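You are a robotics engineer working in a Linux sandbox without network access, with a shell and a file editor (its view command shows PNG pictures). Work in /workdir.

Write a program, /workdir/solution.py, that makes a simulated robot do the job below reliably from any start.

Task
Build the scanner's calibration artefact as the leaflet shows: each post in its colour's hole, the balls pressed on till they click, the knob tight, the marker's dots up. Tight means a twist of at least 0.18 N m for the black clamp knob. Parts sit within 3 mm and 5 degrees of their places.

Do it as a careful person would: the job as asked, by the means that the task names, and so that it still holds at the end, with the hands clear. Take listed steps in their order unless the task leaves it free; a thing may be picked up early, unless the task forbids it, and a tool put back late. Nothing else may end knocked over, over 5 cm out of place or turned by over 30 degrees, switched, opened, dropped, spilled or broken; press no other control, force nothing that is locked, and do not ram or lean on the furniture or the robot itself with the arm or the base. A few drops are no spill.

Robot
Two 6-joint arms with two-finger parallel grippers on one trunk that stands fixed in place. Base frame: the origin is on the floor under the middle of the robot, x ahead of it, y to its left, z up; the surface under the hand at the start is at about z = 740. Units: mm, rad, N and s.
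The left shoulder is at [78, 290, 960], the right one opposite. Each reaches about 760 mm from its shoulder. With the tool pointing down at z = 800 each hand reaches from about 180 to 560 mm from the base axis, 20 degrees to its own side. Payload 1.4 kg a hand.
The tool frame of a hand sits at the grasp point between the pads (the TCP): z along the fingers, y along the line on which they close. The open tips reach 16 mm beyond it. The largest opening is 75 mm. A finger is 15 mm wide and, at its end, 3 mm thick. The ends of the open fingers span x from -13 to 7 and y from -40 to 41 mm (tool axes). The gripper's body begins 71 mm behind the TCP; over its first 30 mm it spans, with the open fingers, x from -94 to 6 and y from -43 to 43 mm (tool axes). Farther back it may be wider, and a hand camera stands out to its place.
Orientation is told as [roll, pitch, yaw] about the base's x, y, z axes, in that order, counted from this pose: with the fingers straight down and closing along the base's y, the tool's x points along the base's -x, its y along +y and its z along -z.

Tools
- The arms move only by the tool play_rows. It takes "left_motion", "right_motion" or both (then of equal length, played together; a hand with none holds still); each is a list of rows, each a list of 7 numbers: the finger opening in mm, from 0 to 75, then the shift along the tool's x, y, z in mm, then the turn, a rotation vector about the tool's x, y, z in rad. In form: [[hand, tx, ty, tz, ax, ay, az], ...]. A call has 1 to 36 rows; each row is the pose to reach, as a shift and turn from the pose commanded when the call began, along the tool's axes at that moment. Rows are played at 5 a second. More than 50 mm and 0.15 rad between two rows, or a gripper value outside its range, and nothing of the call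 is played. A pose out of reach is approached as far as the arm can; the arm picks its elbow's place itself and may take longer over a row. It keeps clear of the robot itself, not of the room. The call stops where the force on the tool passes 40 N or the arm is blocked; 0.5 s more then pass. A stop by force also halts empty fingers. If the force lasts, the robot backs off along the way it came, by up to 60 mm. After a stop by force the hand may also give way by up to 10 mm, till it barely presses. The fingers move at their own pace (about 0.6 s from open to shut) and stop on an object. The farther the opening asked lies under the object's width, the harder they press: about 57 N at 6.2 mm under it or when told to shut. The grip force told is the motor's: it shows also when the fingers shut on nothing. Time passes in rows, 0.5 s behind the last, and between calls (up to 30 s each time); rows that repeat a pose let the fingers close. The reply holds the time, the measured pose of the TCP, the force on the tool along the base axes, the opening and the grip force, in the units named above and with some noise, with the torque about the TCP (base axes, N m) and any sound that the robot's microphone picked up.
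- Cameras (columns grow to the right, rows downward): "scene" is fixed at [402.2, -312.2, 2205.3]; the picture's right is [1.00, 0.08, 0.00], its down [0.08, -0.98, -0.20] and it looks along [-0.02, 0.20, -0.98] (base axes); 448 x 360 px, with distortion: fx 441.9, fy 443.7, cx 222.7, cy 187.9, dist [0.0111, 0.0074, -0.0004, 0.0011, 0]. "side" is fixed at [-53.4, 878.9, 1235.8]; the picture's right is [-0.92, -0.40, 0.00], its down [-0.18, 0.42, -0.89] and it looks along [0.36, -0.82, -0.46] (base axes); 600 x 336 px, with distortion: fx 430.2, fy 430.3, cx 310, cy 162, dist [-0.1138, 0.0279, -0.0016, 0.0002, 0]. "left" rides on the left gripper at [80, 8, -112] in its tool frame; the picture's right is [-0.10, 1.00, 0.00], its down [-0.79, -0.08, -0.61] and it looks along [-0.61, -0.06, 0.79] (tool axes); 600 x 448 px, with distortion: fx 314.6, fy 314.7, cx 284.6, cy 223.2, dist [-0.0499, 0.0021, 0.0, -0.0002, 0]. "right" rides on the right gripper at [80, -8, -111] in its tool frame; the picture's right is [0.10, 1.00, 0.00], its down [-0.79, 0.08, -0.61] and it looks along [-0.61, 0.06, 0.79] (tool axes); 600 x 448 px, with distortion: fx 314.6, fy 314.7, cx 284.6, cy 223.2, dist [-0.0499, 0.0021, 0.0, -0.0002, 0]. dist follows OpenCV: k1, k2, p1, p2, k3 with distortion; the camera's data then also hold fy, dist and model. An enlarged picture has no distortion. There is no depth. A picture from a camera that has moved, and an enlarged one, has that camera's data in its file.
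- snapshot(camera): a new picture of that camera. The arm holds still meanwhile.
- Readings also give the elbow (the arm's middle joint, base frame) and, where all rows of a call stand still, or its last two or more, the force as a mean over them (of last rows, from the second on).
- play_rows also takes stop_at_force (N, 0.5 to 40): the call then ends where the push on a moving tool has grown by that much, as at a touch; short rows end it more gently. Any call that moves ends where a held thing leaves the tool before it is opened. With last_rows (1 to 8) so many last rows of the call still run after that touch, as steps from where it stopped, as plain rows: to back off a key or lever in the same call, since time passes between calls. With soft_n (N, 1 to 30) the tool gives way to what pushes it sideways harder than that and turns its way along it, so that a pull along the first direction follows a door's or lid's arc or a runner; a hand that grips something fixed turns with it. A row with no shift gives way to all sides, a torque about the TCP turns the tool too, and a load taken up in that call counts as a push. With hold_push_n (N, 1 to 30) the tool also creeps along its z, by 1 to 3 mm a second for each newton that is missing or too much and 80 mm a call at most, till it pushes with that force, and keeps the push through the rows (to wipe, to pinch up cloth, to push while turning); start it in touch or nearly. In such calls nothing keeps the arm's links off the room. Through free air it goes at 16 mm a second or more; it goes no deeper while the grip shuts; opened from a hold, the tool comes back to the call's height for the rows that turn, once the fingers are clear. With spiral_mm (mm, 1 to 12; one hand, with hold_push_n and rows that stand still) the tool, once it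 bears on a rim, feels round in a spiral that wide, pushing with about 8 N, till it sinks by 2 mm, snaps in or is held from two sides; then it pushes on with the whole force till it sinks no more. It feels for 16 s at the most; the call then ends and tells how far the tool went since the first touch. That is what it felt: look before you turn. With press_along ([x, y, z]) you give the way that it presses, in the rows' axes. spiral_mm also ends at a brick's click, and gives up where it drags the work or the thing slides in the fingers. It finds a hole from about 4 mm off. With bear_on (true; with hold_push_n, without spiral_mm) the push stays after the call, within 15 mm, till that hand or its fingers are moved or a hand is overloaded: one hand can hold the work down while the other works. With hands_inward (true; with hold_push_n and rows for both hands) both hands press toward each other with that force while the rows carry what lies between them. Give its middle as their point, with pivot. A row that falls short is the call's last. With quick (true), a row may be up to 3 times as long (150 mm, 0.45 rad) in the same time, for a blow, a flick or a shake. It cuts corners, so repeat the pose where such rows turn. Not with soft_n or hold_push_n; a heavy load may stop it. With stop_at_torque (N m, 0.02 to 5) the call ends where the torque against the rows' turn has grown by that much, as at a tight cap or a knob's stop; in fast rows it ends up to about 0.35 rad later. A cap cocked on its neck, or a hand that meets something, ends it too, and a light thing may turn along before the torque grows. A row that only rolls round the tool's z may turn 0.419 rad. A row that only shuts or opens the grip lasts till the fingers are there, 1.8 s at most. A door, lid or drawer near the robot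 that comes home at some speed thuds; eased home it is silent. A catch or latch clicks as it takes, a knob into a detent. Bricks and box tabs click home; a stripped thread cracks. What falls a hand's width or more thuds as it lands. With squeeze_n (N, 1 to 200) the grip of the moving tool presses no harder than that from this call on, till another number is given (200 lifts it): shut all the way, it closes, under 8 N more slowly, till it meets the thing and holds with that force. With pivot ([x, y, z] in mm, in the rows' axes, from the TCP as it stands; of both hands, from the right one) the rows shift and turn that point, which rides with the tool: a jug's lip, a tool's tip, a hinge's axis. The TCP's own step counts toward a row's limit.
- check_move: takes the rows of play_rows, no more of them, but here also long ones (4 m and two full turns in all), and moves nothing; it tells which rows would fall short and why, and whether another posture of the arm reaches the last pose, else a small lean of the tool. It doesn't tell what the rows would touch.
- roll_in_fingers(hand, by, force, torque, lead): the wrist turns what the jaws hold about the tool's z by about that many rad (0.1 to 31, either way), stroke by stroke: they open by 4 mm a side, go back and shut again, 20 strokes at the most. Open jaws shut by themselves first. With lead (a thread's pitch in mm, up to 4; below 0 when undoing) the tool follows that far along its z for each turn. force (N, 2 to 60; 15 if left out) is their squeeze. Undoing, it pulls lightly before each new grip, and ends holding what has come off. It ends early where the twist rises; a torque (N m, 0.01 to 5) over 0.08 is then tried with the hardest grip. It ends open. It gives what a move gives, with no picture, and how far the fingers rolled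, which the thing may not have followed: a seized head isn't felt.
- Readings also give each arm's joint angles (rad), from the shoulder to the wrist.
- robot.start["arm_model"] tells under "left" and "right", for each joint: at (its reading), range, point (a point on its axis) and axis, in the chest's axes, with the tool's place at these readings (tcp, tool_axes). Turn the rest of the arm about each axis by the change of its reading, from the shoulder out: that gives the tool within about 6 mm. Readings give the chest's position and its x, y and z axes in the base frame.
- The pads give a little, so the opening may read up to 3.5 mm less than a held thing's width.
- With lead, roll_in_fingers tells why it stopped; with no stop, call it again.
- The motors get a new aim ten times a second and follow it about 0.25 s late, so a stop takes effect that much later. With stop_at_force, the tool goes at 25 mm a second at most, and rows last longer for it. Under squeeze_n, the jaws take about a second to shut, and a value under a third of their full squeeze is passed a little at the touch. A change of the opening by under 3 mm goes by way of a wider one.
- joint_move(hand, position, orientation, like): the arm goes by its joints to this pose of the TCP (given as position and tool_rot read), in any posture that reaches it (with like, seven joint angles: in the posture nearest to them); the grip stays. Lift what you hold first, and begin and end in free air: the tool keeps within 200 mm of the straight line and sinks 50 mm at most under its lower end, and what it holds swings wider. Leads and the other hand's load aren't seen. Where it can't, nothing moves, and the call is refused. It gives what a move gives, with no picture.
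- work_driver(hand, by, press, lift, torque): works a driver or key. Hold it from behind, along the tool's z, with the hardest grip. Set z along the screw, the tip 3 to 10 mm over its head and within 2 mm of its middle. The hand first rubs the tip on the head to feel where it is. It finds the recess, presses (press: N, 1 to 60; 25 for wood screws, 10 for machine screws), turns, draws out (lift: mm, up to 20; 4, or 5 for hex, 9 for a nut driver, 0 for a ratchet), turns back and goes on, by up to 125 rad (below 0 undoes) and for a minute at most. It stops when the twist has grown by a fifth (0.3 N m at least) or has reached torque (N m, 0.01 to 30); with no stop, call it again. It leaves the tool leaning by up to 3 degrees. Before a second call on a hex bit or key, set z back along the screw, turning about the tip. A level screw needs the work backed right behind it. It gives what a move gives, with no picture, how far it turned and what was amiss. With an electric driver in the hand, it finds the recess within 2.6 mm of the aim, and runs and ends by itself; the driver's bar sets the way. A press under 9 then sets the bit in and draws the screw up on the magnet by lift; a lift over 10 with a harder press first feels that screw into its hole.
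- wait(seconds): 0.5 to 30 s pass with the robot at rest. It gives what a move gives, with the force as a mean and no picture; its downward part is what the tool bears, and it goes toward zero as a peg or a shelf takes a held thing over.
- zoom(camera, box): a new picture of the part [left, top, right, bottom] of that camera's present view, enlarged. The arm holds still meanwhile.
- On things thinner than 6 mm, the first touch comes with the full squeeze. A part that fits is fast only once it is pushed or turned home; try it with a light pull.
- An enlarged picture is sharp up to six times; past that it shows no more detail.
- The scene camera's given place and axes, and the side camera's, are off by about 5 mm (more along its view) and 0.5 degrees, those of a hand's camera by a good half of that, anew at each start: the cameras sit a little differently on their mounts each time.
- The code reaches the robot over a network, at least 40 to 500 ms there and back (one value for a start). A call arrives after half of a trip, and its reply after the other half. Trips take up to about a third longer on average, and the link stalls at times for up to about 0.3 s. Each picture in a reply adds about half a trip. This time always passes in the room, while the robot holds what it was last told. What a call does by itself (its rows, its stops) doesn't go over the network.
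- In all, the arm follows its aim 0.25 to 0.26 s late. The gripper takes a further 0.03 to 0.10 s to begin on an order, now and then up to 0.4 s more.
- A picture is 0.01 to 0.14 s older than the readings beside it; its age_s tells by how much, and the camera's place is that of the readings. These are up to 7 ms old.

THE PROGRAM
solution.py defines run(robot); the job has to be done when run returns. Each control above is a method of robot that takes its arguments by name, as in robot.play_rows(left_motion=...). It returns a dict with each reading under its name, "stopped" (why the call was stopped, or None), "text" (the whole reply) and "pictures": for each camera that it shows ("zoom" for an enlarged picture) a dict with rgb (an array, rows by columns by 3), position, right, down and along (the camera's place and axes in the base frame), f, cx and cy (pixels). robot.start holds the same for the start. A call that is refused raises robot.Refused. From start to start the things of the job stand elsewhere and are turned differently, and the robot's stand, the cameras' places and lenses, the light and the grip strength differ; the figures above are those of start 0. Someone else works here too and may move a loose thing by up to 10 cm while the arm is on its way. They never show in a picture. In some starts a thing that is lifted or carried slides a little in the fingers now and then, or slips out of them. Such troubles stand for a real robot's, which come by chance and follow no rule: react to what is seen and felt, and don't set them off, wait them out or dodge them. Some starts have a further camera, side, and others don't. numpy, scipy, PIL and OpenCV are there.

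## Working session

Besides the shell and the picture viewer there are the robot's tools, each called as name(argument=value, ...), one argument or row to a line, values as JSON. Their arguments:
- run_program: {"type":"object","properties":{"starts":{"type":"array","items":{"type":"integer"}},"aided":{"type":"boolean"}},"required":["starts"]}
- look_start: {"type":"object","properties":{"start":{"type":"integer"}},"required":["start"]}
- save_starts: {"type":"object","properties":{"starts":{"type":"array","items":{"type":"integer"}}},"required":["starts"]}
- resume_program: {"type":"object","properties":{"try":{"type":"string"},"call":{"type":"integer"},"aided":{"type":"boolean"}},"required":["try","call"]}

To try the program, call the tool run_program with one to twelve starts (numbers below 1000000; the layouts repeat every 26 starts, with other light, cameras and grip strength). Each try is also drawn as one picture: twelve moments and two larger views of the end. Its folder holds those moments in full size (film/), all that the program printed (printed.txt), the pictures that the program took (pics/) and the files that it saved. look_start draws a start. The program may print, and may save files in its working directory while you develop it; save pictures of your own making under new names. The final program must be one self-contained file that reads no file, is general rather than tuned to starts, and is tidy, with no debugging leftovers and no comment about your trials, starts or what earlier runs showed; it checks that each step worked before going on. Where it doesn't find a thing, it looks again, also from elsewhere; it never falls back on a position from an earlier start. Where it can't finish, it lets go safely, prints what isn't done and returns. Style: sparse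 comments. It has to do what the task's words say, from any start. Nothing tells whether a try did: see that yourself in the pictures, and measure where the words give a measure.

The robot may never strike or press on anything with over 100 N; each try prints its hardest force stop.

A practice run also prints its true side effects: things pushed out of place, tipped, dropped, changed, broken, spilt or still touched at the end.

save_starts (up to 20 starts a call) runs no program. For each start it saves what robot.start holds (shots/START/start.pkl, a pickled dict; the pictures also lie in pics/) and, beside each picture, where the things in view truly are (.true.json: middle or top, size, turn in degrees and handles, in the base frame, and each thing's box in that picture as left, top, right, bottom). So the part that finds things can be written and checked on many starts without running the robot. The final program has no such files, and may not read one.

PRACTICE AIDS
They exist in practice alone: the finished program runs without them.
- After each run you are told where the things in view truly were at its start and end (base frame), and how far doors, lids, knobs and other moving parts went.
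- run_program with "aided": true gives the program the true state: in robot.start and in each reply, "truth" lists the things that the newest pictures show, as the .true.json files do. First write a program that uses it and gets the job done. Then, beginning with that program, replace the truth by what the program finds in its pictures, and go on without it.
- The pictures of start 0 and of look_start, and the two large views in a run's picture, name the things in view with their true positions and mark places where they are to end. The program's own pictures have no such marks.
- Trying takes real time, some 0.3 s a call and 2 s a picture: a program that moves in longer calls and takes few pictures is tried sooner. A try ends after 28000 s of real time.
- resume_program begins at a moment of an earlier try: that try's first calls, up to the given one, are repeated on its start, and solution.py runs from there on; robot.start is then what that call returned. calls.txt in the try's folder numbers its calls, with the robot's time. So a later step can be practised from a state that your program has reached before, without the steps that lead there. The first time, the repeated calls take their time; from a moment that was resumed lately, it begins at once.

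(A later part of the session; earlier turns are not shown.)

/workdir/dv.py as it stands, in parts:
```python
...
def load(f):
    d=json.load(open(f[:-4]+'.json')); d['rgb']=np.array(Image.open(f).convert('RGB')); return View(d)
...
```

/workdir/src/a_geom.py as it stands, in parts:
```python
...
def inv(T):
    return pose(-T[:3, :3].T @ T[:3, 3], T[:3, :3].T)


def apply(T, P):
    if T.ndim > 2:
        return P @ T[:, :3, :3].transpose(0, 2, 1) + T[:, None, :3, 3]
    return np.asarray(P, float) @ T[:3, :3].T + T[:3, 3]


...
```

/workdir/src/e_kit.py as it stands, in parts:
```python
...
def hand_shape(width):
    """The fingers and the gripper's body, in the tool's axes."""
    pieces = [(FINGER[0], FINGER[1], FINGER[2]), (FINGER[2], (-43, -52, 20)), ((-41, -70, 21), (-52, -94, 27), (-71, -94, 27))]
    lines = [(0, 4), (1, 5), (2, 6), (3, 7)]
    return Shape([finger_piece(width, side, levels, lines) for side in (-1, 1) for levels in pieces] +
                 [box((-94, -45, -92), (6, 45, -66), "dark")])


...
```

```bash
cd /workdir; cat L.py; cat rel.py; cat pk.py
```

```text
for _f in('src/a_geom.py','src/c_cam.py','src/d_shape.py','src/e_kit.py','src/f_fit.py','src/g_arm.py','src/h_world.py','src/i_find.py','src/j_plan.py','src/k_job.py','dv.py'): exec(compile(open('/workdir/'+_f).read(),_f,'exec'))
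exec(open('/workdir/L.py').read())
def rels(runs):
    out=[]
    for d in sorted(glob.glob(f'runs/{runs}_*')):
        run=d.split('/')[1]; L=logs(run,'rel','final')
        if not L: continue
        # true base pose from seated parts
        b=L[0]['base'] or next(l['base'] for l in L if l['base']); c,yaw=np.array(b[0][0]),np.radians(b[0][1])
        P=[];Q=[]
        for l in L:
            if l['tag']=='final' and l['step']<10 and l['truth']:
                st=STEPS[l['step']]; loc=st.T[:2,3]; w=c[:2]+rz(yaw)[:2,:2]@loc; t=min(l['truth'],key=lambda t:norm(np.array(t[0][:2])-w))
                if norm(np.array(t[0][:2])-w)<3: P.append(loc);Q.append(t[0][:2])
        P=np.array([[0,0]]*2+P,float);Q=np.array([c[:2]]*2+Q,float)
        r=optimize.least_squares(lambda x:np.r_[(x[:2]+P@rz(x[2])[:2,:2].T-Q).ravel(),(x[2]-yaw)*60],[*c[:2],yaw]).x
        B=pose([r[0],r[1],762],rz(r[2]))
        for l in L:
            if l['tag']!='rel' or not l['truth']: continue
            st=STEPS[l['step']]; m=SHAPES[st.kind].middle; cm=np.array([0,0,SHAPES[st.kind].skin[:,2].max()/2])
            if st.kind=='ball': cm=np.array([0,0,18.])
            g=apply(B@st.T,cm); meas=apply(l['T'],cm)-apply(l['goal'],cm)
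            t=min(l['truth'],key=lambda t:norm(np.array(t[0])-g-meas)); true=np.array(t[0])-g
            f=rz(-heading(l['tool'])-np.pi)
            tipm=apply(l['T'],apply(inv(st.T),st.mate))-apply(l['goal'],apply(inv(st.T),st.mate))
            out.append(dict(l,run=run,s=int(run.split('start')[1]),kind=family(st.kind),meas=f@meas,true=f@true,err=f@(meas-true),tip=f@tipm,tilt=f@np.degrees(turn_of(l['T']@inv(l['goal']))),ttilt=t[2],tyaw=wrap(t[1]-np.degrees(r[2]),90 if st.kind=='marker' else 180),
                 lean=np.degrees(lean_of(l['tool'])),los=f@unit(apply(l['T'],m)-l['cam'][:3,3]),entry=st.entry))
    return out
np.set_printoptions(precision=1,suppress=True,linewidth=200)
if __name__=='__main__':
    R=rels(sys.argv[1]); pickle.dump(R,open(f'/tmp/rel{sys.argv[1]}.pkl','wb'))
    for k in ('block','knob','marker','post','ball'):
        print(k)
        o=[]
        for s,i in sorted({(r['s'],r['step']) for r in R if r['kind']==k}):
            X=[r for r in R if (r['s'],r['step'])==(s,i) and r['what']=='look' and norm(r['err'])<12]
            if X: E=np.array([r['err'] for r in X]); o.append(f"{s}.{i} L{X[0]['lean']:.0f} n{len(X)} {np.median(E,0)}".replace('  ',' ').replace('[ ','['))
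        if k!='ball': print(' | '.join(o))
        E=np.array([r['err'] for r in R if r['kind']==k and r['what']=='look' and norm(r['err'])<12]); print('  mean',E.mean(0),'sd',E.std(0))
import re,sys,glob,collections
import numpy as np
S=collections.defaultdict(list)
for f in sorted(glob.glob(f'/workdir/runs/{sys.argv[1]}_*/notes.txt')):
    st=f.split('start')[1].split('/')[0]; cur=None; looks=0
    for l in open(f):
        w=l.split()
        if len(w)<2: continue
        if w[1]=='STEP': cur=[]; S[w[4] if w[4] in('block','post') else w[3]].append((st,int(w[2]),cur)); looks=0
        if cur is None: continue
        if w[1]=='aim': looks+=1
        if w[1]=='pecked': cur.append(f'{looks}'); looks=0
        if w[1]=='touch': cur[-1]+='x'
        if w[1]=='IN' : cur[-1:]=[''.join(cur[-1:])+('' if w[-1]=='True' else '?')]
        if w[1]=='TROUBLE': cur.append('T'); looks=0
        if w[1]=='put': cur.append('R')
for k,v in S.items(): print(k,' | '.join(f"{s}.{i}:"+re.sub(r'(T,){2,}T?',lambda m:'T*%d,'%m.group(0).count('T'),','.join(c)) for s,i,c in v))
```

```bash
cd /workdir; python3 pk.py 029; python3 rel.py 029; cat dv.py
```

```text
block 28.0:5 | 28.1:3 | 28.2:1 | 29.0:2 | 29.1:3 | 29.2:2?x,1?x,2?x,1?x,3?x,2?x,3?x,3?x,3 | 30.0:R,3 | 30.1:2 | 30.2:3 | 31.0:4 | 31.1:2 | 31.2:3?x,2 | 32.0:4?x,5?x,4?x,5 | 32.1:1 | 32.2:2 | 33.0:T,3 | 33.1:3 | 33.2:3 | 34.0:3 | 34.1:2 | 34.2:2 | 35.0:3 | 35.1:R,4?x,2 | 35.2:3 | 39.0:2 | 39.1:2?x,3 | 39.2:3?x,3 | 40.0:R,3 | 40.1:2 | 40.2:2 | 44.0:2 | 44.1:2 | 44.2:3 | 45.0:2 | 45.1:T*6,
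knob 28.3:3? | 29.3:3? | 30.3:4? | 31.3:3? | 32.3:3? | 33.3:3? | 34.3:2? | 35.3:3? | 39.3:2? | 40.3:5? | 44.3:2?
marker 28.4:3?x,2?x,3?x,1?x,1?x,1?x,3?x,2?x,2?x,2?x,1?x,1?x,T,2?x,1,R | 29.4:2 | 30.4:2 | 31.4:2 | 32.4:T,R,T*2,R,R,2?x,2?x,1?x,1?x,1?x,1?x,T,R,R | 33.4:3?x,2 | 34.4:T,2 | 35.4:3 | 39.4:2 | 40.4:2 | 44.4:2 | 45.4:R,3?x,1?x,2?x,2?x,1?x,2?x,2?x,2?x,2?x,2?x,2?x,2?x,T,R
post 28.5:2 | 28.6:1 | 28.7:2 | 28.8:2 | 28.9:2 | 29.5:2 | 29.6:2 | 29.7:2 | 29.8:2 | 29.9:2 | 30.5:3 | 30.6:3 | 30.7:2 | 30.8:2 | 30.9:2 | 31.5:2 | 31.6:1 | 31.7:2 | 31.8:2 | 31.9:2 | 32.5:2 | 32.6:2?x,3 | 32.7:T*2,R,3 | 32.8:1 | 32.9:2?x,3 | 33.5:2 | 33.6:T,2?x,3?x,1?x,3?x,1?x,3?x,1?x,3?x,1?x,3?x,2?x,3?x,T,R | 33.7:3 | 33.8:3 | 33.9:2?x,2?x,3 | 34.5:3 | 34.6:3 | 34.7:2 | 34.8:3 | 34.9:2?x,2 | 35.5:2 | 35.6:2 | 35.7:3 | 35.8:3 | 35.9:3?x,3 | 39.5:2 | 39.6:2 | 39.7:2 | 39.8:2 | 39.9:2 | 40.5:2 | 40.6:R,2 | 40.7:3 | 40.8:2 | 40.9:4 | 44.5:3 | 44.6:R,3 | 44.7:2 | 44.8:2 | 44.9:2 | 45.5:2 | 45.6:3 | 45.7:2 | 45.8:R,2 | 45.9:2
ball 28.10:2 | 28.11:2 | 28.12:3 | 28.13:2 | 28.14:R,2 | 29.10:2 | 29.11:2 | 29.12:2 | 29.13:1 | 29.14:R,R,2 | 30.10:2 | 30.11:2 | 30.12:2 | 30.13:T,2 | 30.14:2 | 31.10:2 | 31.11:2 | 31.12:T*2,2 | 31.13:2 | 31.14:R,2 | 33.10:2 | 33.12:2 | 33.13:2 | 33.14:2 | 34.10:2 | 34.11:2 | 34.12:2 | 34.13:2 | 34.14:2 | 35.10:2 | 35.11:2 | 35.12:1 | 35.13:1 | 35.14:R,2 | 39.10:2 | 39.11:2 | 39.12:2 | 39.13:2 | 39.14:1 | 40.10:3 | 40.11:2 | 40.12:3 | 40.13:2 | 40.14:1 | 44.10:2 | 44.11:2 | 44.12:2 | 44.13:3 | 44.14:2 | 45.10:3 | 45.11:1 | 45.12:
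block
28.0 L25 n2 [4.1 -2.9 -3.6] | 28.1 L32 n3 [1.3 -0.5 0.1] | 28.2 L31 n1 [1.3 -0.2 0. ] | 29.0 L30 n2 [0.1 -1.9 -0.3] | 29.1 L-4 n3 [-0.  1.5 -0.8] | 29.2 L8 n20 [0.6 1.2 -0.5] | 30.0 L6 n3 [0.2 0.5 -0.5] | 30.1 L7 n2 [0.2 0.4 -0.6] | 30.2 L-20 n3 [0.1 -0.1 -0.8] | 31.0 L-14 n4 [0.1 0.3 -0.6] | 31.1 L18 n2 [0.1 0.3 -0.5] | 31.2 L7 n5 [0.5 0.1 -0.5] | 32.0 L3 n18 [-1.6 -0.9 -0. ] | 32.1 L9 n1 [-1. -0.8 -0.1] | 32.2 L12 n2 [1.2 0.3 -0.2] | 33.0 L-6 n4 [0.4 0. -0.6] | 33.1 L8 n3 [0.7 0.4 -0.7] | 33.2 L7 n3 [0.8 -0.1 -0.9] | 34.0 L-6 n3 [-0.1 0.8 -0.4] | 34.1 L9 n2 [0.4 -0. -0. ] | 34.2 L1 n2 [0.4 0.1 -0.3] | 35.0 L41 n3 [1.2 -2.2 0.1] | 35.1 L-24 n6 [-0.4 1.9 -0.7] | 35.2 L47 n3 [0.9 -1.2 0.2] | 39.0 L31 n2 [0.7 0.6 -0.1] | 39.1 L31 n5 [1.3 0.5 0.1] | 39.2 L36 n6 [0.5 -0.4 0. ] | 40.0 L7 n3 [0.1 -0.2 -0.6] | 40.1 L12 n2 [0.9 -0.7 -0. ] | 40.2 L12 n2 [0.7 0. -0.2] | 44.0 L2 n2 [-0.4 1.2 -0.6] | 44.1 L14 n2 [-0.1 0.6 0.3] | 44.2 L6 n3 [0.1 -0.2 -0.2] | 45.0 L14 n2 [0.8 0.4 -0.4]
  mean [ 0.2  0.1 -0.4] sd [1.1 1.1 0.7]
knob
28.3 L28 n3 [-0.  0.1 0.1] | 29.3 L28 n3 [-0.5 -0.7 0.8] | 30.3 L39 n4 [-1.5 0.7 0.8] | 31.3 L22 n3 [0.1 -0.6 0.1] | 32.3 L20 n3 [-0.3 0.5 -0.1] | 33.3 L10 n3 [0.8 -0.2 -0.4] | 34.3 L21 n2 [-0.1 0.6 0.2] | 35.3 L37 n3 [0.3 0.9 1. ] | 39.3 L28 n2 [0. 0.5 0.2] | 40.3 L43 n5 [-1.6 0.2 1.5] | 44.3 L9 n2 [0.9 0.2 -0.5]
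  mean [-0.4  0.2  0.4] sd [0.9 0.6 0.7]
marker
28.4 L26 n25 [0.2 -0.2 0.4] | 29.4 L-1 n2 [-0.8 -0.2 0.3] | 30.4 L14 n2 [-0.2 0.1 0.1] | 31.4 L15 n2 [-0.3 -0.1 0.3] | 32.4 L26 n11 [0.1 0.7 0.3] | 33.4 L15 n5 [0.3 0.6 0.3] | 34.4 L3 n2 [-0.3 -0.3 0.4] | 35.4 L23 n3 [0.9 0.1 -0.1] | 39.4 L13 n2 [-0. -0.3 -0. ] | 40.4 L14 n2 [0.1 -0.  0.4] | 44.4 L9 n2 [0. -0.4 0.4] | 45.4 L31 n25 [0.8 -0.2 0. ]
  mean [0.3 0.  0.2] sd [0.5 0.5 0.3]
post
28.5 L14 n2 [-0.2 0.2 0.2] | 28.6 L32 n1 [1.1 -0.2 -0.4] | 28.7 L14 n2 [-0.3 0.4 -0. ] | 28.8 L14 n2 [1.1 0.4 -1.5] | 28.9 L12 n2 [-1.2 0.3 0.6] | 29.5 L22 n2 [-0.2 -0.9 -0.9] | 29.6 L4 n2 [-1.1 -0.8 -0.8] | 29.7 L21 n2 [0.1 -0.6 -1.2] | 29.8 L15 n2 [-1. -1. -0.4] | 29.9 L18 n2 [1.2 -0.9 -1.8] | 30.5 L14 n3 [0.5 0.4 -0.1] | 30.6 L15 n3 [-0.2 0.1 0.4] | 30.7 L31 n2 [0.2 0.2 -0.7] | 30.8 L18 n2 [-0.1 0.3 -0.1] | 30.9 L23 n2 [2. -0.1 -1.6] | 31.5 L19 n2 [1.5 -0.3 -1.1] | 31.6 L25 n1 [-0.2 0.1 0.4] | 31.7 L14 n2 [0.3 -0.1 -0.6] | 31.8 L14 n2 [-0.6 0.2 0.2] | 31.9 L15 n2 [2.9 -0.4 -1.6] | 32.5 L15 n2 [0.9 1. -0.7] | 32.6 L31 n5 [1.5 0.7 -1.2] | 32.7 L23 n7 [-1.3 0.7 0.2] | 32.8 L46 n1 [0.5 0.4 -0.2] | 32.9 L28 n5 [2.3 0.3 -1.3] | 33.5 L18 n2 [-0.  0.5 -0.2] | 33.6 L5 n1 [1.4 0.5 -2.4] | 33.7 L14 n3 [1.2 -0. -0.5] | 33.8 L13 n3 [1.2 0. -1. ] | 33.9 L13 n7 [0.8 0.3 -0.9] | 34.5 L16 n3 [-0.2 0.3 -0.7] | 34.6 L5 n3 [0.2 0.5 -1.1] | 34.7 L15 n2 [-0.7 0.1 -0.7] | 34.8 L8 n3 [-1.1 0.6 0.9] | 34.9 L8 n4 [-0.9 0.3 -1.1] | 35.5 L20 n2 [1.5 0.8 -1.8] | 35.6 L20 n2 [0.6 0.5 -0.2] | 35.7 L36 n3 [1.1 0.3 -0.4] | 35.8 L20 n3 [0.5 0.1 0. ] | 35.9 L30 n6 [2.8 0.1 -1.6] | 39.5 L15 n2 [-0.4 0.1 -0.6] | 39.6 L14 n2 [-0.2 0.1 0.6] | 39.7 L20 n2 [1.1 0.4 -0.8] | 39.8 L13 n2 [0.2 0.1 -0. ] | 39.9 L15 n2 [2.9 -0.4 -2.2] | 40.5 L46 n2 [0.7 -0.3 -0.4] | 40.6 L15 n2 [0.5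 -0.1 -0.6] | 40.7 L36 n3 [0.7 0.5 -0. ] | 40.8 L13 n2 [-1.2 1.  1.2] | 40.9 L31 n4 [1.2 0. -0.6] | 44.5 L14 n3 [-0.5 -0.2 -0. ] | 44.6 L59 n3 [0.5 0.5 -0.6] | 44.7 L15 n2 [0.3 -0.5 -0.6] | 44.8 L13 n2 [0.3 -0.1 -0.8] | 44.9 L17 n2 [1.9 -0.3 -1.5] | 45.5 L26 n2 [1. -0.2 -1.3] | 45.6 L36 n3 [1.1 0. -0.4] | 45.7 L24 n2 [0.7 0.2 -0.3] | 45.8 L31 n2 [0.5 -0. -0.5] | 45.9 L33 n2 [0.7 0.2 0.5]
  mean [ 0.5  0.1 -0.6] sd [1.2 0.5 0.9]
ball
  mean [ 0.3 -0.   0.1] sd [0.7 0.5 0.5]
import json,glob,pickle,sys,os
from PIL import Image
def load(f):
    d=json.load(open(f[:-4]+'.json')); d['rgb']=np.array(Image.open(f).convert('RGB')); return View(d)
def show(im,out='v/a.png',s=1):
    if s!=1: im=cv2.resize(im,None,fx=s,fy=s,interpolation=cv2.INTER_CUBIC)
    Image.fromarray(im).save(out)
def tile(ims,cols,out='v/a.png',s=1):
    h=max(i.shape[0] for i in ims);w=max(i.shape[1] for i in ims)
    W=np.zeros((h*((len(ims)+cols-1)//cols),w*min(cols,len(ims)),3),np.uint8)
    for j,i in enumerate(ims): W[(j//cols)*h:(j//cols)*h+i.shape[0],(j%cols)*w:(j%cols)*w+i.shape[1]]=i if i.ndim==3 else i[...,None]
    show(W,out,s)
np.set_printoptions(precision=2,suppress=True,linewidth=200)
def pic(f,cast=None):
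    d=json.load(open(f[:-4]+'.json')); d['rgb']=np.array(Image.open(f).convert('RGB'))
    return Picture(d,colour_cast(d['rgb']) if cast is None else cast)
def draw(p,items,s=2,crop=None):
    im=cv2.resize(p.rgb,None,fx=s,fy=s,interpolation=cv2.INTER_CUBIC); allp=[]
    for shape,T,others,col in items:
        t=Trace(p,shape,T,others); allp.append(t.uv)
        for u in t.uv: cv2.circle(im,tuple(np.round(((u+.5)*s-.5)*16).astype(int)),14,col,-1,cv2.LINE_AA,4)
    if crop:
        c=np.vstack(allp).mean(0)*s; x,y=np.clip(c-crop/2,0,np.maximum(np.array(im.shape[1::-1])-crop,0)).astype(int); im=im[y:y+crop,x:x+crop]
    return im
def rpy(T): return np.degrees(Rotation.from_matrix(T[:3,:3]).as_euler('xyz'))
from scipy.spatial import cKDTree
def refine(make,par,data,sigma,rounds=3,loose=2.0):
    """data: list of [picture,T,others,guess]; refines the shape parameters in par (dict)."""
    names=list(par)
    for it in range(rounds):
        sh=make(**par); shk=[make(**{**par,k:par[k]+0.01}) for k in names]
        A=np.eye(len(names))/loose**2;b=np.zeros(len(names));sup=[]
        for d in data:
            p,T,oth=d[:3]
            f=Fit([p],sh,T if len(d)<4 else d[3],sigma,oth,search=0 if len(d)<4 else 4); d[1]=f.T; sup.append(f.support)
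            t=Trace(p,sh,f.T,oth)
            if len(t.P)<10: continue
            off,st=t.peaks(max(3,1.5*t.scale)); w=st*np.exp(-.5*(off/max(1.5,0.8*t.scale))**2); i=w.argmax(1); e=np.arange(len(i)); r=off[e,i]; w=w[e,i]**2
            Jp=np.array([((p.pixel(apply(f.moved(x),t.P))-t.uv)*t.normal).sum(1)/x.sum() for x in np.diag([.01]*3+[1e-4]*3)]).T
            Js=[]
            for s in shk:
                k=Trace(p,s,f.T,oth); dist,j=cKDTree(k.P).query(t.P); Js.append(np.where(dist<0.05,((k.uv[j]-t.uv)*t.normal).sum(1)/0.01,0))
            J=np.c_[np.array(Js).T,Jp]; Hh=J.T@(J*w[:,None]); g=J.T@(w*r); n=len(names); Hh[n:,n:]+=f.prior
            if len(d)>3: g[n:]-=f.prior@gap(f.guess@f.middle,f.T@f.middle)
            K=Hh[:n,n:]@np.linalg.inv(Hh[n:,n:]); A+=Hh[:n,:n]-K@Hh[n:,:n]; b+=g[:n]-K@g[n:]
        dx=np.linalg.solve(A,b); par={k:float(par[k]+x) for k,x in zip(names,dx)}
        print(round(np.mean(sup),3),{k:round(v,2) for k,v in par.items()})
    print('sd',np.sqrt(np.diag(np.linalg.inv(A))))
    return par
COL=[(220,0,0),(0,140,0),(0,0,255),(200,120,0),(160,0,160),(0,160,160),(90,90,90)]
def plot(series,w=420,h=260,title='',dots=True):
    im=np.full((h,w,3),255,np.uint8); S=[np.c_[np.arange(len(s)),s] if np.ndim(s)==1 else np.asarray(s) for s in series]
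    a=np.vstack(S); lo,hi=a.min(0),a.max(0); hi=np.maximum(hi,lo+1e-6)
    f=lambda p:np.c_[40+(p[:,0]-lo[0])/(hi[0]-lo[0])*(w-50),h-20-(p[:,1]-lo[1])/(hi[1]-lo[1])*(h-40)].round().astype(np.int32)
    for y in np.linspace(lo[1],hi[1],5):
        v=f(np.array([[lo[0],y]]))[0,1]; cv2.line(im,(40,v),(w,v),(220,220,220)); cv2.putText(im,'%.3g'%y,(0,v+4),0,.35,(0,0,0))
    for x in np.linspace(lo[0],hi[0],5):
        u=f(np.array([[x,lo[1]]]))[0,0]; cv2.line(im,(u,20),(u,h-20),(220,220,220)); cv2.putText(im,'%.3g'%x,(u-14,h-5),0,.35,(0,0,0))
    for s,c in zip(S,COL*5):
        P=f(s); cv2.polylines(im,[P],False,c,1,cv2.LINE_AA)
        if dots:
            for p in P: cv2.circle(im,tuple(p),1,c,-1)
    cv2.putText(im,title,(45,13),0,.45,(0,0,0)); return im
def lp(l):
    return Picture(l['pic'],l['pic']['cast'])
def logs(run,*tags): return [l for l in pickle.load(open(f'runs/{run}/log.pkl','rb')) if not tags or l['tag'] in tags]
def hid(l): return [(hand_shape(round(l['width'])),inv(l['mount']))]
def sv(n):
    d=pickle.load(open(f'sv/{n}.pkl','rb')); p=Picture(d,d['cast']); p.truth=d['truth']; return p
SV=[0,1,2,3,4,5,7,8,9,10,12,13,14,15,18,19]
def u8(a): return np.clip(a,0,255).astype(np.uint8)
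def ortho(v,x0,x1,y0,y1,z,s=1):
    ys,xs=np.mgrid[x1:x0:-1/s,y1:y0:-1/s]; P=np.dstack([ys,xs,np.full(xs.shape,z)]); uv=v.pixel(apply(inv(v.T),P))
    return u8(sample(v.rgb,uv)*v.inside(uv)[...,None])
def overlay(p,things,s=1):
    im=u8(cv2.resize(p.rgb,None,fx=s,fy=s,interpolation=cv2.INTER_CUBIC))
    for t in things:
        tr=Trace(p,t.shape,inv(p.T)@t.T,(),2.5)
        for u in tr.uv: cv2.circle(im,tuple(np.round(((u+.5)*s-.5)*16).astype(int)),8,(255,0,255),-1,cv2.LINE_AA,4)
    return im
def found(n): return [Thing(k,T) for k,T in pickle.load(open(f'sv/found{n}.pkl','rb'))]
def fpic(run,l,i=0):
    p=pic(picfile(run,l['calls'][i]),l['cast']); p.T=l['cam']; return p
@functools.lru_cache(None)
def picmap(run):
    calls=[int(x.split()[0]) for x in open(f'runs/{run}/calls.txt') if x.split()[-1] in('snapshot','zoom')]
    fs=sorted([f for f in glob.glob(f'runs/{run}/pics/*.png') if '/000_' not in f],key=lambda f:int(f.split('/')[-1].split('_')[0]))
    return dict(zip(calls[::-1],fs[::-1]))
def picfile(run,call): return picmap(run)[call]
def fshape(name,n,w=0):
    if name=='hand': return hand_shape(round(w))
    if name!='asm': return SHAPES[name]
    S=list(SHAPES['base'].solids)
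    for st in DEVSTEPS:
        if len(S)>=n: break
        S+=[s.moved(st.T[:3,3]) for s in SHAPES[st.kind].solids]
    return Shape(S)
def fothers(l): return [(fshape(k,n,w),T) for k,T,n,w in l['others']]
def fshow(run,l,i=0,s=1,X=None):
    p=fpic(run,l,i); im=draw(p,[(fshape(l['kind'],l['n']),l['X'] if X is None else X,fothers(l),(255,0,255))],s); cv2.putText(im,f"{l['calls'][i]} {l['support']:.2f}",(4,18),0,.6,(255,0,0),2); return im
DEVSTEPS=STEPS
LG=functools.lru_cache(None)(logs)
def fits(run,call,kind=None): return [l for l in LG(run) if l.get('calls',[0])[0]==call and (kind is None or l['kind']==kind)]
def vshow(items,cols=4,s=0.62):
    """items: (run,call[,index or None])"""
    ims=[]
    for run,call,*k in items:
        run=run if '_' in run else '024_start'+run; F=fits(run,call); k=k[0] if k else 'best'
        if F and k is not None: ims.append(fshow(run,max(F,key=lambda l:l['support']) if k=='best' else F[k]))
        else:
            im=load(picfile(run,call)).rgb.copy(); cv2.putText(im,str(call),(4,18),0,.6,(255,0,0),2); ims.append(im)
    tile([u8(255*(i/255.)**0.7) for i in ims],cols,s=s)
def job_of(f):
    g=globals()
    if 'Up' not in g:
        src=open('/workdir/src/x_dev.py').read(); exec(src[:src.index('_pi = ')],g)
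    return load_job(f)
note=lambda *a:None
```

```bash
cd /workdir; cat > q1.py <<'E'
import pickle,sys,numpy as np
np.set_printoptions(precision=1,suppress=True,linewidth=200)
R=pickle.load(open('/tmp/rel%s.pkl'%sys.argv[1],'rb'))
for a in sys.argv[2:]:
    s,i=map(int,a.split('.')); print('==',a)
    for r in R:
        if (r['s'],r['step'])==(s,i) and r['what'] in('seated',):
            print(r['call'],r['what'],'L%.0f'%r['lean'],'meas',r['meas'],'true',r['true'],'tilt',r['tilt'],'ttilt',r['ttilt'],'tyaw %.1f'%r['tyaw'])
E
python3 q1.py 029 28.4 45.4 32.4 33.4 29.2 32.0; cat src/e_kit.py
```

```text
== 28.4
469 seated L25 meas [0.2 0.6 6.6] true [-0.3  0.4  6. ] tilt [-0.6 -0.7 -0. ] ttilt 1 tyaw 0.0
489 seated L25 meas [0.3 0.3 6.7] true [-0.3  0.4  7. ] tilt [-0.8 -0.7 -0.1] ttilt 1 tyaw 0.0
510 seated L23 meas [0.2 0.8 6. ] true [-0.3  0.4  6. ] tilt [0.6 1.  0.1] ttilt 1 tyaw 0.0
523 seated L23 meas [-0.2  0.6  7.4] true [-0.3  0.4  7. ] tilt [0.6 1.1 0.1] ttilt 1 tyaw 0.0
536 seated L23 meas [-0.5  0.8  6.1] true [-1.3  0.4  6. ] tilt [ 0.7  1.3 -0.1] ttilt 1 tyaw 0.0
550 seated L23 meas [-0.4 -0.8  5.8] true [-1.3 -0.6  6. ] tilt [-0.5  0.9  0.6] ttilt 1 tyaw 0.0
576 seated L24 meas [ 3.4 -0.2  7.2] true [ 2.7 -0.5  7. ] tilt [-0.4 -0.3  0.3] ttilt 1 tyaw 0.0
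595 seated L23 meas [-1.2  0.6  6.4] true [-1.3  0.4  6. ] tilt [0.  0.9 0. ] ttilt 1 tyaw 0.0
616 seated L23 meas [0.8 1.2 6.3] true [0.7 1.5 6. ] tilt [-0.1  0.8  0. ] ttilt 0 tyaw 0.0
632 seated L23 meas [ 0.  -1.   5.6] true [-0.3 -0.6  5. ] tilt [-0.9  1.   0.4] ttilt 1 tyaw 0.0
647 seated L23 meas [ 0.8 -1.1  5.5] true [-0.3 -1.6  5. ] tilt [-1.   0.9  0.7] ttilt 1 tyaw 0.0
660 seated L23 meas [-0.1 -1.   5.6] true [-0.3 -1.6  5. ] tilt [-1.   1.   0.6] ttilt 1 tyaw 0.0
684 seated L24 meas [1.6 0.1 8.3] true [0.7 0.5 8. ] tilt [-1.  -0.   0.2] ttilt 1 tyaw 0.0
== 45.4
403 seated L29 meas [0.  0.  6.4] true [-0.8 -0.1  6. ] tilt [-0.   0.6 -0.5] ttilt 0 tyaw -1.2
417 seated L29 meas [-0.1  0.8  6.2] true [-0.8  0.9  6. ] tilt [ 0.4  0.6 -0.3] ttilt 0 tyaw -0.2
433 seated L30 meas [1.  1.1 6. ] true [0.2 0.8 6. ] tilt [ 0.8  0.2 -0.6] ttilt 1 tyaw -1.2
449 seated L29 meas [-1.3  0.2  6.7] true [-1.8 -0.   6. ] tilt [0.3 0.5 0.2] ttilt 0 tyaw -0.2
462 seated L29 meas [0.9 0.7 6. ] true [0.2 0.8 6. ] tilt [0.8 0.4 0.2] ttilt 1 tyaw -0.2
476 seated L29 meas [ 0.7 -0.8  6.4] true [ 0.1 -1.2  6. ] tilt [ 0.3  0.5 -0. ] ttilt 0 tyaw -0.2
495 seated L30 meas [ 1.3 -0.6  6.2] true [ 0.2 -0.2  6. ] tilt [-0.1 -0.3  0.3] ttilt 1 tyaw -0.2
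513 seated L29 meas [-2.9 -0.9  7.3] true [-2.9 -1.   7. ] tilt [ 0.   0.6 -0.5] ttilt 0 tyaw -0.2
528 seated L30 meas [ 0.4 -0.7  6.4] true [ 0.1 -1.2  6. ] tilt [ 0.1  0.1 -0.2] ttilt 1 tyaw -0.2
547 seated L29 meas [-1.4 -1.5  6.6] true [-0.9 -1.1  6. ] tilt [-0.1  0.4 -0.3] ttilt 0 tyaw -0.2
564 seated L30 meas [ 1.  -1.4  6.3] true [ 0.1 -1.2  6. ] tilt [-0.2 -0.   0. ] ttilt 1 tyaw -0.2
578 seated L30 meas [-1.4 -0.5  6.7] true [-0.8 -0.1  6. ] tilt [0.1 0.3 0. ] ttilt 0 tyaw -0.2
== 32.4
607 seated L25 meas [-0.4 -0.2  5.5] true [-0.9  0.   5. ] tilt [-0.2  0.1 -0.4] ttilt 0 tyaw -0.3
623 seated L25 meas [-0.   0.8  5.4] true [0.1 0.  5. ] tilt [-0.1 -0.2 -0.2] ttilt 1 tyaw -0.3
638 seated L25 meas [-0.   0.7  5.3] true [0.1 0.  5. ] tilt [ 0.1 -0.4 -0.2] ttilt 1 tyaw -0.3
653 seated L25 meas [-0.   0.7  5.2] true [-0.9  0.   5. ] tilt [-0.  -0.7 -0.3] ttilt 1 tyaw -0.3
663 seated L25 meas [-0.   0.7  5.1] true [-0.9  0.   5. ] tilt [ 0.  -0.8 -0.4] ttilt 1 tyaw -0.3
676 seated L26 meas [0.  0.8 5.2] true [-0.9  0.   5. ] tilt [-0.3 -1.1 -0.5] ttilt 2 tyaw -0.3
== 33.4
375 seated L11 meas [ 1.3 -2.7  6.8] true [ 0.5 -3.1  7. ] tilt [-0.3  0.  -0. ] ttilt 0 tyaw -0.7
389 seated L11 meas [-0.4  0.3  0.5] true [-0.6 -0.1 -0. ] tilt [0.7 0.8 0.1] ttilt 1 tyaw 0.3
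== 29.2
152 seated L7 meas [ 0.9 -1.7 23. ] true [-0.2 -3.  24. ] tilt [-0.3 -1.1 -0.2] ttilt 1 tyaw 0.0
164 seated L6 meas [-1.2 -2.2 23.1] true [-2.2 -3.  24. ] tilt [ 0.4 -0.4  0.2] ttilt 0 tyaw 0.0
181 seated L7 meas [ 0.8 -1.6 22.9] true [-0.3 -3.  24. ] tilt [ 0.2 -1.3  0.3] ttilt 1 tyaw 0.0
195 seated L6 meas [-2.  -2.2 23.6] true [-3.2 -3.  25. ] tilt [ 0.7 -0.4  0.1] ttilt 0 tyaw 0.0
219 seated L6 meas [-1.7  1.1 23.3] true [-2.2 -0.  24. ] tilt [ 0.5 -0.1 -0.4] ttilt 0 tyaw -1.0
234 seated L6 meas [-1.9 -1.  23. ] true [-2.2 -2.  24. ] tilt [-0.  -0.3 -0.4] ttilt 0 tyaw -1.0
256 seated L5 meas [ 1.2 -1.  23.1] true [ 0.7 -2.  24. ] tilt [0.4 0.2 0.2] ttilt 0 tyaw 0.0
276 seated L6 meas [-4.5 -0.3 23.2] true [-5.2 -1.  24. ] tilt [ 0.5 -0.3 -0.3] ttilt 0 tyaw -1.0
297 seated L5 meas [ 0.8  0.4 -0.2] true [ 0.8 -0.  -0. ] tilt [-0.2  0.5  0.2] ttilt 1 tyaw 0.0
== 32.0
85 seated L1 meas [ 1.9  2.3 47.6] true [ 2.5  3.1 48. ] tilt [-1.   0.  -0.6] ttilt 1 tyaw -0.3
116 seated L3 meas [ 7.1  5.8 48.1] true [ 8.5  7.1 48. ] tilt [-0.3 -1.  -0.3] ttilt 1 tyaw -0.3
145 seated L1 meas [ 4.9  0.1 47.7] true [ 6.5  1.1 48. ] tilt [ 0.4  0.3 -0. ] ttilt 1 tyaw -0.3
180 seated L1 meas [0.6 0.3 0.5] true [0.5 0.1 1. ] tilt [-0.9  0.2  0. ] ttilt 1 tyaw -0.3


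# The kit, in mm. A part's origin is the middle of its underside, the base's the middle of its top.

TABLE_Z, PLATE, TRAY = 740.0, 22.0, 8.0
HOLES = (("red", (-57.0, 0.0)), ("red", (-12.0, -52.0)), ("yellow", (-22.0, 52.0)),
         ("yellow", (-92.0, -52.0)), ("blue", (-92.0, 52.0)))
STUD, PIN, FRAME = (50.0, 40.0), (74.0, 40.0), (62.0, -40.0)
STUD_TOP, PIN_TOP, KNOB_RISE = 48.0, 35.0, 5.5
BLOCKS = {"grey": (88.0, 54.0), "orange": (72.0, 44.0), "green": (56.0, 34.0)}
POSTS = {"red": 52.0, "yellow": 74.0, "blue": 96.0}
THICK, SPIGOT, TIP = 12.0, 13.0, 9.0
BALL_R, BALL_Z, COLLAR = 16.0, 20.0, 8.0


def base_shape(ring=13.5, hole=6.1, outer=28.1, inner=23.0, high=7.0):
    solids = [box((-120, -80, -20), (120, 80, 0), "dark")]
    for colour, at in HOLES:
        solids += [disc(ring, 0.1, colour, at), disc(hole, 0.15, "dark", at)]
    x, y = FRAME
    for k in range(4):
        R = rz(k * np.pi / 2)
        corners = [R @ [u, v * u, z] + [x, y, 0] for z in (0, high) for u in (inner, outer) for v in (-1, 1)]
        solids.append(Hull(corners, None, [(6, 7)]))
    solids += [Rod(2.8, 0, STUD_TOP, None, STUD, ""), Rod(2.9, 0, PIN_TOP, None, PIN, "")]
    return Shape(solids)


def block_shape(colour):
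    a, b = np.divide(BLOCKS[colour], 2)
    tint = "pale" if colour == "grey" else colour
    return Shape([box((-a, -b, 0), (a, b, THICK), tint)] +
                 [disc(3.5, THICK + 0.05, None, (x, 0)) for x in (-12, 12)], THICK / 2)


def post_shape(colour):
    top = POSTS[colour]
    return Shape([Rod(8.0, SPIGOT, top - TIP, colour), Rod(6.0, 0, SPIGOT, edges="s"),
                  Rod(3.5, top - TIP, top - 1, edges="s")], top / 2)


def tray_shape(colour, sockets, pins):
    return Shape([box((-140, -120, 0), (140, 120, TRAY), colour)] +
                 [Rod(11.5, TRAY, TRAY + 12, None, at, "t") for at in sockets] +
                 [Rod(3.5, TRAY, TRAY + 9, None, at, "") for at in pins], TRAY)


def leaflet_shape():
    corners = [ry(np.pi / 6) @ p for p in itertools.product((0, 3), (-210, 210), (0, 297))]
    return Shape([Hull(corners, "pale", [(0, 2), (0, 1), (2, 3), (1, 3)])])


SHAPES = {
    "base": base_shape(),
    "leaflet": leaflet_shape(),
    "beige tray": tray_shape("beige", [(85, 75), (85, 0), (85, -75), (10, 75), (10, 0)], [(10, -75)]),
    "blue tray": tray_shape("sky", [], [(95, 75), (95, 0), (95, -75), (25, 75), (25, 0)]),
    "marker": Shape([box((-22, -22, 0), (22, 22, 22), "pale")] +
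                    [disc(4.0, 22.05, None, (12.9 * x, 12.9 * y)) for x in (-1, 0, 1) for y in (-1, 0, 1)], 11),
    "knob": Shape([Rod(12.92, 12.8, 24, "dark", edges="bs"), Rod(12.42, 24, 25, "dark", edges="t"),
                   Rod(7.0, 2, 12.8, "dark", edges="s"), Rod(8.8, 0, 2, "dark", edges="bs")], 14),
    "ball": Shape([Globe(BALL_R, BALL_Z * UP, "pale"), Rod(COLLAR, 0, 7, edges="bs")], BALL_Z),
    **{colour + " block": block_shape(colour) for colour in BLOCKS},
    **{colour + " post": post_shape(colour) for colour in POSTS},
}


PARTS = ["grey block", "orange block", "green block", "knob", "marker", "red post", "red post",
         "yellow post", "yellow post", "blue post"] + ["ball"] * 5
LYING, OVER = ry(np.pi / 2), ry(np.pi)
RESTS = {"block": [np.eye(3)], "marker": [np.eye(3), LYING, OVER], "knob": [np.eye(3), LYING, OVER],
         "post": [np.eye(3), LYING], "ball": [np.eye(3), ry(np.radians(66))]}


def family(kind):
    return kind.split()[-1]


def is_round(kind):
    return family(kind) in ("post", "ball", "knob")


FINGER = ((16, -7, 1.7), (4, -17.5, 4.1), (-10, -26.6, 6.3), (-28, -38, 13.55), (-43, -49, 19.9))


def finger_piece(width, side, levels, lines):
    return Hull([(x, side * (width / 2 + 0.25 + y), z) for z, front, thick in levels
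                 for x in (front, 6) for y in (0, thick)], "dark", lines)


def finger_shape(width):
    return Shape([finger_piece(width, side, pair, [(0, 4), (3, 7)])
                  for side in (-1, 1) for pair in zip(FINGER, FINGER[1:])])


@functools.lru_cache(None)
def hand_shape(width):
    """The fingers and the gripper's body, in the tool's axes."""
    pieces = [(FINGER[0], FINGER[1], FINGER[2]), (FINGER[2], (-43, -52, 20)), ((-41, -70, 21), (-52, -94, 27), (-71, -94, 27))]
    lines = [(0, 4), (1, 5), (2, 6), (3, 7)]
    return Shape([finger_piece(width, side, levels, lines) for side in (-1, 1) for levels in pieces] +
                 [box((-94, -45, -92), (6, 45, -66), "dark")])


def nominal_mount(hand):
    return pose((80, 8 * SIDE[hand], -111.6), rz(np.radians(90 + 5.6 * SIDE[hand])) @ rx(np.radians(-37.78)))
```

```bash
cd /workdir; cat > q2.py <<'E'
exec(open('L.py').read())
R=pickle.load(open('/tmp/rel029.pkl','rb'))
for s in sorted({r['s'] for r in R}):
    X=[r for r in R if r['s']==s and r['step']==4 and r['what']=='seated']
    for r in X[:1]+X[-1:]*(len(X)>1):
        G=inv(r['T'])@r['tool']
        P=apply(G,hand_shape(44).skin); 
        print(s,r['call'],'lean %.0f'%r['lean'],'tcp',G[:3,3],'lowest',P[P[:,2].argmin()],'meas z %.1f'%r['meas'][2], 'roll %.1f'%np.degrees(np.arcsin(G[2,1])))
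E
python3 q2.py; cat src/j_plan.py
```

```text
28 469 lean 25 tcp [ 5.47  0.14 19.33] lowest [  4.25 -23.66   2.07] meas z 6.6 roll -0.5
28 684 lean 24 tcp [ 5.36  0.23 19.34] lowest [  4.25 -23.64   2.19] meas z 8.3 roll -0.2
29 517 lean -5 tcp [-0.28 -0.47 23.73] lowest [23.64 -5.91  7.08] meas z 1.0 roll -0.1
30 465 lean 11 tcp [ 0.27 -2.24 25.32] lowest [-23.57  -4.99   8.29] meas z 0.3 roll -0.4
31 418 lean 13 tcp [-0.15  3.54 23.88] lowest [23.74  6.27  6.92] meas z 1.0 roll -0.2
32 607 lean 25 tcp [-0.19  4.13 20.5 ] lowest [-24.03   3.16   3.28] meas z 5.5 roll 0.4
32 676 lean 26 tcp [-0.16  4.58 20.76] lowest [-24.05   3.56   3.62] meas z 5.2 roll 0.2
33 375 lean 11 tcp [-0.29  4.18 25.26] lowest [-24.17   7.11   8.33] meas z 6.8 roll 0.2
33 389 lean 11 tcp [-0.25  3.83 24.95] lowest [-24.14   6.65   8.01] meas z 0.5 roll 0.2
34 414 lean 0 tcp [-1.09  0.22 23.98] lowest [-23.31  -6.66   5.6 ] meas z 2.5 roll 5.8
35 553 lean 21 tcp [-0.26  4.71 24.62] lowest [-24.18   3.99   7.5 ] meas z 0.3 roll 0.1
39 461 lean 12 tcp [-4.77 -0.08 22.63] lowest [ -7.74 -24.02   5.78] meas z 2.5 roll 0.0
40 428 lean 12 tcp [-2.72 -0.1  22.77] lowest [-5.32 23.77  5.77] meas z 2.0 roll -0.3
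44 354 lean 6 tcp [-0.19  1.52 26.43] lowest [-24.     5.89   9.71] meas z 0.7 roll 0.5
45 403 lean 29 tcp [ 0.61 -0.05 18.69] lowest [ -2.08 -24.     1.82] meas z 6.4 roll -0.0
45 578 lean 30 tcp [-0.37  0.05 18.32] lowest [ -3.06 -23.86   1.39] meas z 6.7 roll -0.1


# Room for the hands, and the choice of grips.

CELL, CORNER = 2.0, np.array([-300.0, -1000.0])
SWELL = (3, 6, 12, 24)
WALL, SHELF = 650.0, np.array([165.0, 428.0, 859.0])
LEANS = {"ball": 0.42, "knob": 0.0}


class Relief:
    """The heights of everything in the room, as maps swollen sideways by several margins."""

    def __init__(self, things):
        xy = CORNER + CELL * np.dstack(np.meshgrid(np.arange(650), np.arange(1000), indexing="ij"))
        x, y = xy[..., 0], np.abs(xy[..., 1])
        z = np.select([np.hypot(x - 60, y - 300) < 50, (x < 150) & (y < 415)], [1000, 845], TABLE_Z).astype(np.float32)
        for thing in things:
            P = apply(thing.T, thing.shape.skin)
            (a, b), (c, d) = self.cell(P.min(0) - 4), self.cell(P.max(0) + 4)
            part = xy[a:c, b:d].reshape(-1, 2)
            if len(part):
                z[a:c, b:d] = np.maximum(z[a:c, b:d], ground([thing], np.c_[part, part[:, 0]]).reshape(c - a, d - b))
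        self.maps = [cv2.dilate(z, cv2.getStructuringElement(cv2.MORPH_ELLIPSE, (r + 1 - r % 2,) * 2)) for r in SWELL]

    @staticmethod
    def cell(P):
        return np.clip((P[..., :2] - CORNER) / CELL + 0.5, 0, [649, 999]).astype(int)

    def clearance(self, P, level):
        """How far points lie above whatever is near them."""
        cells = self.cell(P)
        return P[..., 2] - self.maps[level][cells[..., 0], cells[..., 1]]


@functools.lru_cache(None)
def hand_points(width):
    """Points on the fingers, the body, the camera and the wrist, and the room that each needs below it."""
    palm = [(x, y, -66) for x in np.linspace(-94, 6, 7) for y in np.linspace(-45, 45, 7)]
    stalk = [(x, y, -110) for x in (15, 30, 45, 60) for y in (-10, 10)]
    lumps = [Globe(r, at).skin() for r, at in ((23, (84, 0, -118)), (48, WRIST_IN_TOOL), (50, (-44, 0, -240)))]
    P = np.unique(np.vstack([hand_shape(width).skin, palm, stalk, *lumps]).round(1), axis=0)
    return P, 1.2 + 0.045 * (16 - P[:, 2])


def body_room(hand, q, width):
    """For a stack of readings: how far the hand stays from where the robot keeps clear of its shelf and its arm."""
    joints, _, T = arm_frames(hand, q)
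    points = hand_points(width)[0]
    P = apply(T, points[points[:, 2] > -142])
    x, y, z = P[..., 0], np.abs(P[..., 1]), P[..., 2]
    shelf = np.maximum(np.maximum(x - SHELF[0], y - SHELF[1]), z - SHELF[2])
    column = np.maximum(np.hypot(x - 60, y - 300) - 68, z - 950)
    P, along = P - joints[1][:, None], unit(joints[2] - joints[1])[:, None]
    upper = np.linalg.norm(P - (P * along).sum(-1, keepdims=True).clip(0, UPPER) * along, axis=-1) - 54
    return np.minimum(np.minimum(shelf, column), upper).min(1)


def part_width(kind):
    return float(np.ptp(SHAPES[kind].skin[:, 1]))


def opening(kind, care=1.0):
    return min(75, round(part_width(kind) + 10 + 8 * max(care, 0)))


def symmetries(kind):
    n = 24 if is_round(kind) else 4 if kind == "marker" else 2
    return pose(R=rz(2 * np.pi * np.arange(n) / n))


@functools.lru_cache(None)
def grips(kind):
    """Tool poses in the part's axes, closing along its y unless it is a ball, and how poor a hold each one gives."""
    top = SHAPES[kind].skin[:, 2].max()
    points = {"block": [(x, z, 11, abs(x) / 15 + (z - 6) / 4) for x in (-14, 0, 14) for z in (6, 7.5, 9, 10.5)],
              "marker": [(x, z, d, abs(x) / 10 + abs(z - 11) / 8 + d / 10) for x in (-6, 0, 6) for z in (11, 15) for d in (7, 11)],
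              "knob": [(0, 18, d, d / 10) for d in (7, 11)],
              "ball": [(0, BALL_Z, d, d / 6) for d in (4, 8)],
              "post": [(0, z, d, d / 6 + abs(z - 0.62 * top) / 40) for z in np.arange(top - 16, 27, -7) for d in (4, 10, 12)]}
    hand = hand_points(opening(kind))[0]
    poses, costs = [], []
    for x, z, depth, cost in points[family(kind)]:
        leans = np.radians(np.arange(-48, 61, 6) if family(kind) == "block" else np.arange(-180, 180, 6))
        for lean, skew in itertools.product(leans, (0, -0.25, 0.25, -0.5, 0.5) if kind == "ball" else (0,)):
            G = pose([x, 0, z], rx(skew) @ tool_axes(0, lean)) @ pose([2, 0, -depth])
            if SHAPES[kind].distance(apply(G, hand)).min() > 4:
                poses.append(G)
                costs.append(cost + 8 * abs(skew))
    return np.array(poses), np.array(costs)


def lean_of(T):
    return np.arctan2(-T[..., 2, 0], -T[..., 2, 2])


def stance_cost(arm, relief, T, width, lean=0.25, care=1.0):
    """How poor each of a stack of tool poses is: little reach or room to spare, or leaning otherwise than by lean.

    care scales what must be left to spare.
    """
    q, margin = arm.reach(T)
    raised, spare = arm.reach(shifted(T, 35 * UP))
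    margin = np.minimum(margin, spare + 0.03)
    able = (margin > 0.05 * care) & (T[..., 2, 2] < -0.4 - 0.1 * care) & (np.abs(T[..., 2, 1]) < 0.45)
    cost = np.full(margin.shape, np.inf)
    if able.any():
        S, q, (points, room) = T[able], q[able], hand_points(width)
        P = apply(S, points)
        inside = (np.abs(P[..., 1]) < WALL).all(1)
        free = [(relief.clearance(P, level) > min(care, 1) * room).all(1) & inside for level in range(3)]
        body, close = np.full(len(S), 99.0), free[0] & (S[:, 0, 3] < 380)
        if close.any():
            body[close] = np.minimum(body_room(arm.hand, q[close], width), body_room(arm.hand, raised[able][close], width) + 2)
        off = np.abs(lean_of(S) - lean)
        cost[able] = (np.select(free[::-1], [0, 0.7, 3], np.inf) + np.where(body > np.interp(care, (-0.6, 0, 1), (-4, -1, 7)), 4 * ramp(body, 20, 0) ** 2, np.inf) +
                      4 * ramp(margin[able], 0.2, 0.05) ** 2 + 0.3 * np.abs(q[:, 5]) + np.abs(q[:, 4] - np.pi / 2) +
                      4 * off ** 2 + 20 * S[:, 2, 1] ** 2)
        for B in arm.barred:
            cost[able] += 4 * ((np.linalg.norm(S[:, :3, 3] - B[:3, 3], axis=1) < 45) & ((S[:, :3, :3] * B[:3, :3]).sum((1, 2)) > 2.93))
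    return cost


class Rest:
    """A part's pose, with the cost of holding it there for each arm, grip and equivalent pose.

    With tips, the fingers may also meet the part's sides aslant; shutting sets it straight.
    """

    def __init__(self, arms, relief, kind, T, care, lean=0.25, tips=(0,)):
        self.holds = np.tile(symmetries(kind), (len(tips), 1, 1))[None] @ grips(kind)[0][:, None]
        tips = np.repeat(tips, len(symmetries(kind)))
        self.tools = T @ self.holds @ pose(11 * UP, rx(tips)) @ pose(-11 * UP)
        self.cost = np.array([stance_cost(arm, relief, self.tools, opening(kind, care), lean, care) for arm in arms])
        self.cost += 20 * np.abs(tips)

    def best(self, a, g):
        """The tool's pose, and how it then holds the part."""
        s = self.cost[a, g].argmin()
        return self.tools[g, s], self.holds[g, s]


def free_spots(kind, things, relief):
    """Level places among the kit where a part could rest, the handiest first."""
    corners = np.vstack([apply(t.T, t.shape.skin) for t in things if family(t.kind) in ("tray", "base")])
    sides, ring = ConvexHull(corners[:, :2]).equations, circle(np.zeros(3), UP, 16, 6)[0]
    found, spots = [], []
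    for x, y in itertools.product(range(230, 620, 15), range(-540, 541, 15)):
        z = -relief.clearance(np.vstack([ring, 0.5 * ring]) + [x, y, 0], 0)
        if np.ptp(z) < 0.5 and z[0] < TABLE_Z + 3 + (TRAY if is_round(kind) else PLATE) and (sides @ [x, y, 1]).max() < 10:
            found.append((abs(np.hypot(x - 60, abs(y) - 300) - 370) + 0.15 * abs(y), np.array([x, y, z[0]])))
    for _, spot in sorted(found, key=lambda f: f[0]):
        if all(norm(spot - other) > 40 for other in spots):
            spots.append(spot)
    return spots


def rest_poses(kind, R, spots, relief):
    """Poses in which a part, turned by R, stands on one of the spots and clear of other things."""
    upright = abs(R[2, 2]) > 0.99
    yaws = [0] if upright and is_round(kind) else np.arange(0, 180, 30) if upright else np.arange(0, 360, 45)
    turned = [resting(kind, rz(np.radians(yaw)) @ R, (0, 0), []) for yaw in yaws]
    poses = []
    for spot, T in itertools.product(spots, turned):
        T = shifted(T, spot - TABLE_Z * UP)
        P = apply(T, SHAPES[kind].skin) * [1, 1, 0] + spot[2] * UP
        if relief.clearance(P, 2).min() > -0.5 and relief.clearance(P, 0).max() < 0.5:
            poses.append(T)
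    return poses[:120]


Move = collections.namedtuple("Move", "cost part arm grip width target", defaults=[None] * 5)


def plan(arms, relief, part, goal, spots, enough, care, direct=True, later=None):
    """The first move of the cheapest way to the goal; a move with a target only rests the part there.

    Rests on the spots are tried till a way costs little enough; later is the relief once the part rests.
    """
    kind, holds, later = part.kind, grips(part.kind)[1], later or relief
    here = Rest(arms, relief, kind, part.T, care, tips=(0,) if is_round(kind) else (0, -0.06, 0.06, -0.12, 0.12))
    if not np.isfinite(here.cost).any():
        return Move(np.inf)
    rests = [Rest(arms, relief, kind, goal, care, LEANS.get(kind, 0.25))]
    rests[0].cost = 1.5 * rests[0].cost + 8 * ramp(np.abs(lean_of(rests[0].tools)), 0.6, 1.0)
    for R in [None] + RESTS[family(kind)][:2] * bool(spots):
        if R is not None:
            rests += [Rest(arms, later, kind, T, care) for T in rest_poses(kind, R, spots, later)]
        best = np.array([rest.cost.min(-1) for rest in rests])
        left = np.r_[0, np.full(len(rests) - 1, np.inf)]
        for _ in range(3):
            left[1:] = (best[1:] + (best + left[:, None, None]).min(0) + holds).min((1, 2)) + 4
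        left[0] = 10 * (kind == "ball" and part.T[2, 2] < 0.9) if direct else np.inf
        total = best + left[:, None, None] + here.cost.min(-1) + holds
        if total.min() < enough * (1 if R is None else 2.5):
            break
    n, a, g = np.unravel_index(total.argmin(), total.shape)
    if not np.isfinite(total[n, a, g]):
        return Move(np.inf)
    tool, hold = here.best(a, g)
    target = rests[n].best(a, g)[0] @ inv(hold) if n else None
    return Move(total[n, a, g], part, arms[a], inv(part.T) @ tool, opening(kind, care), target)
```

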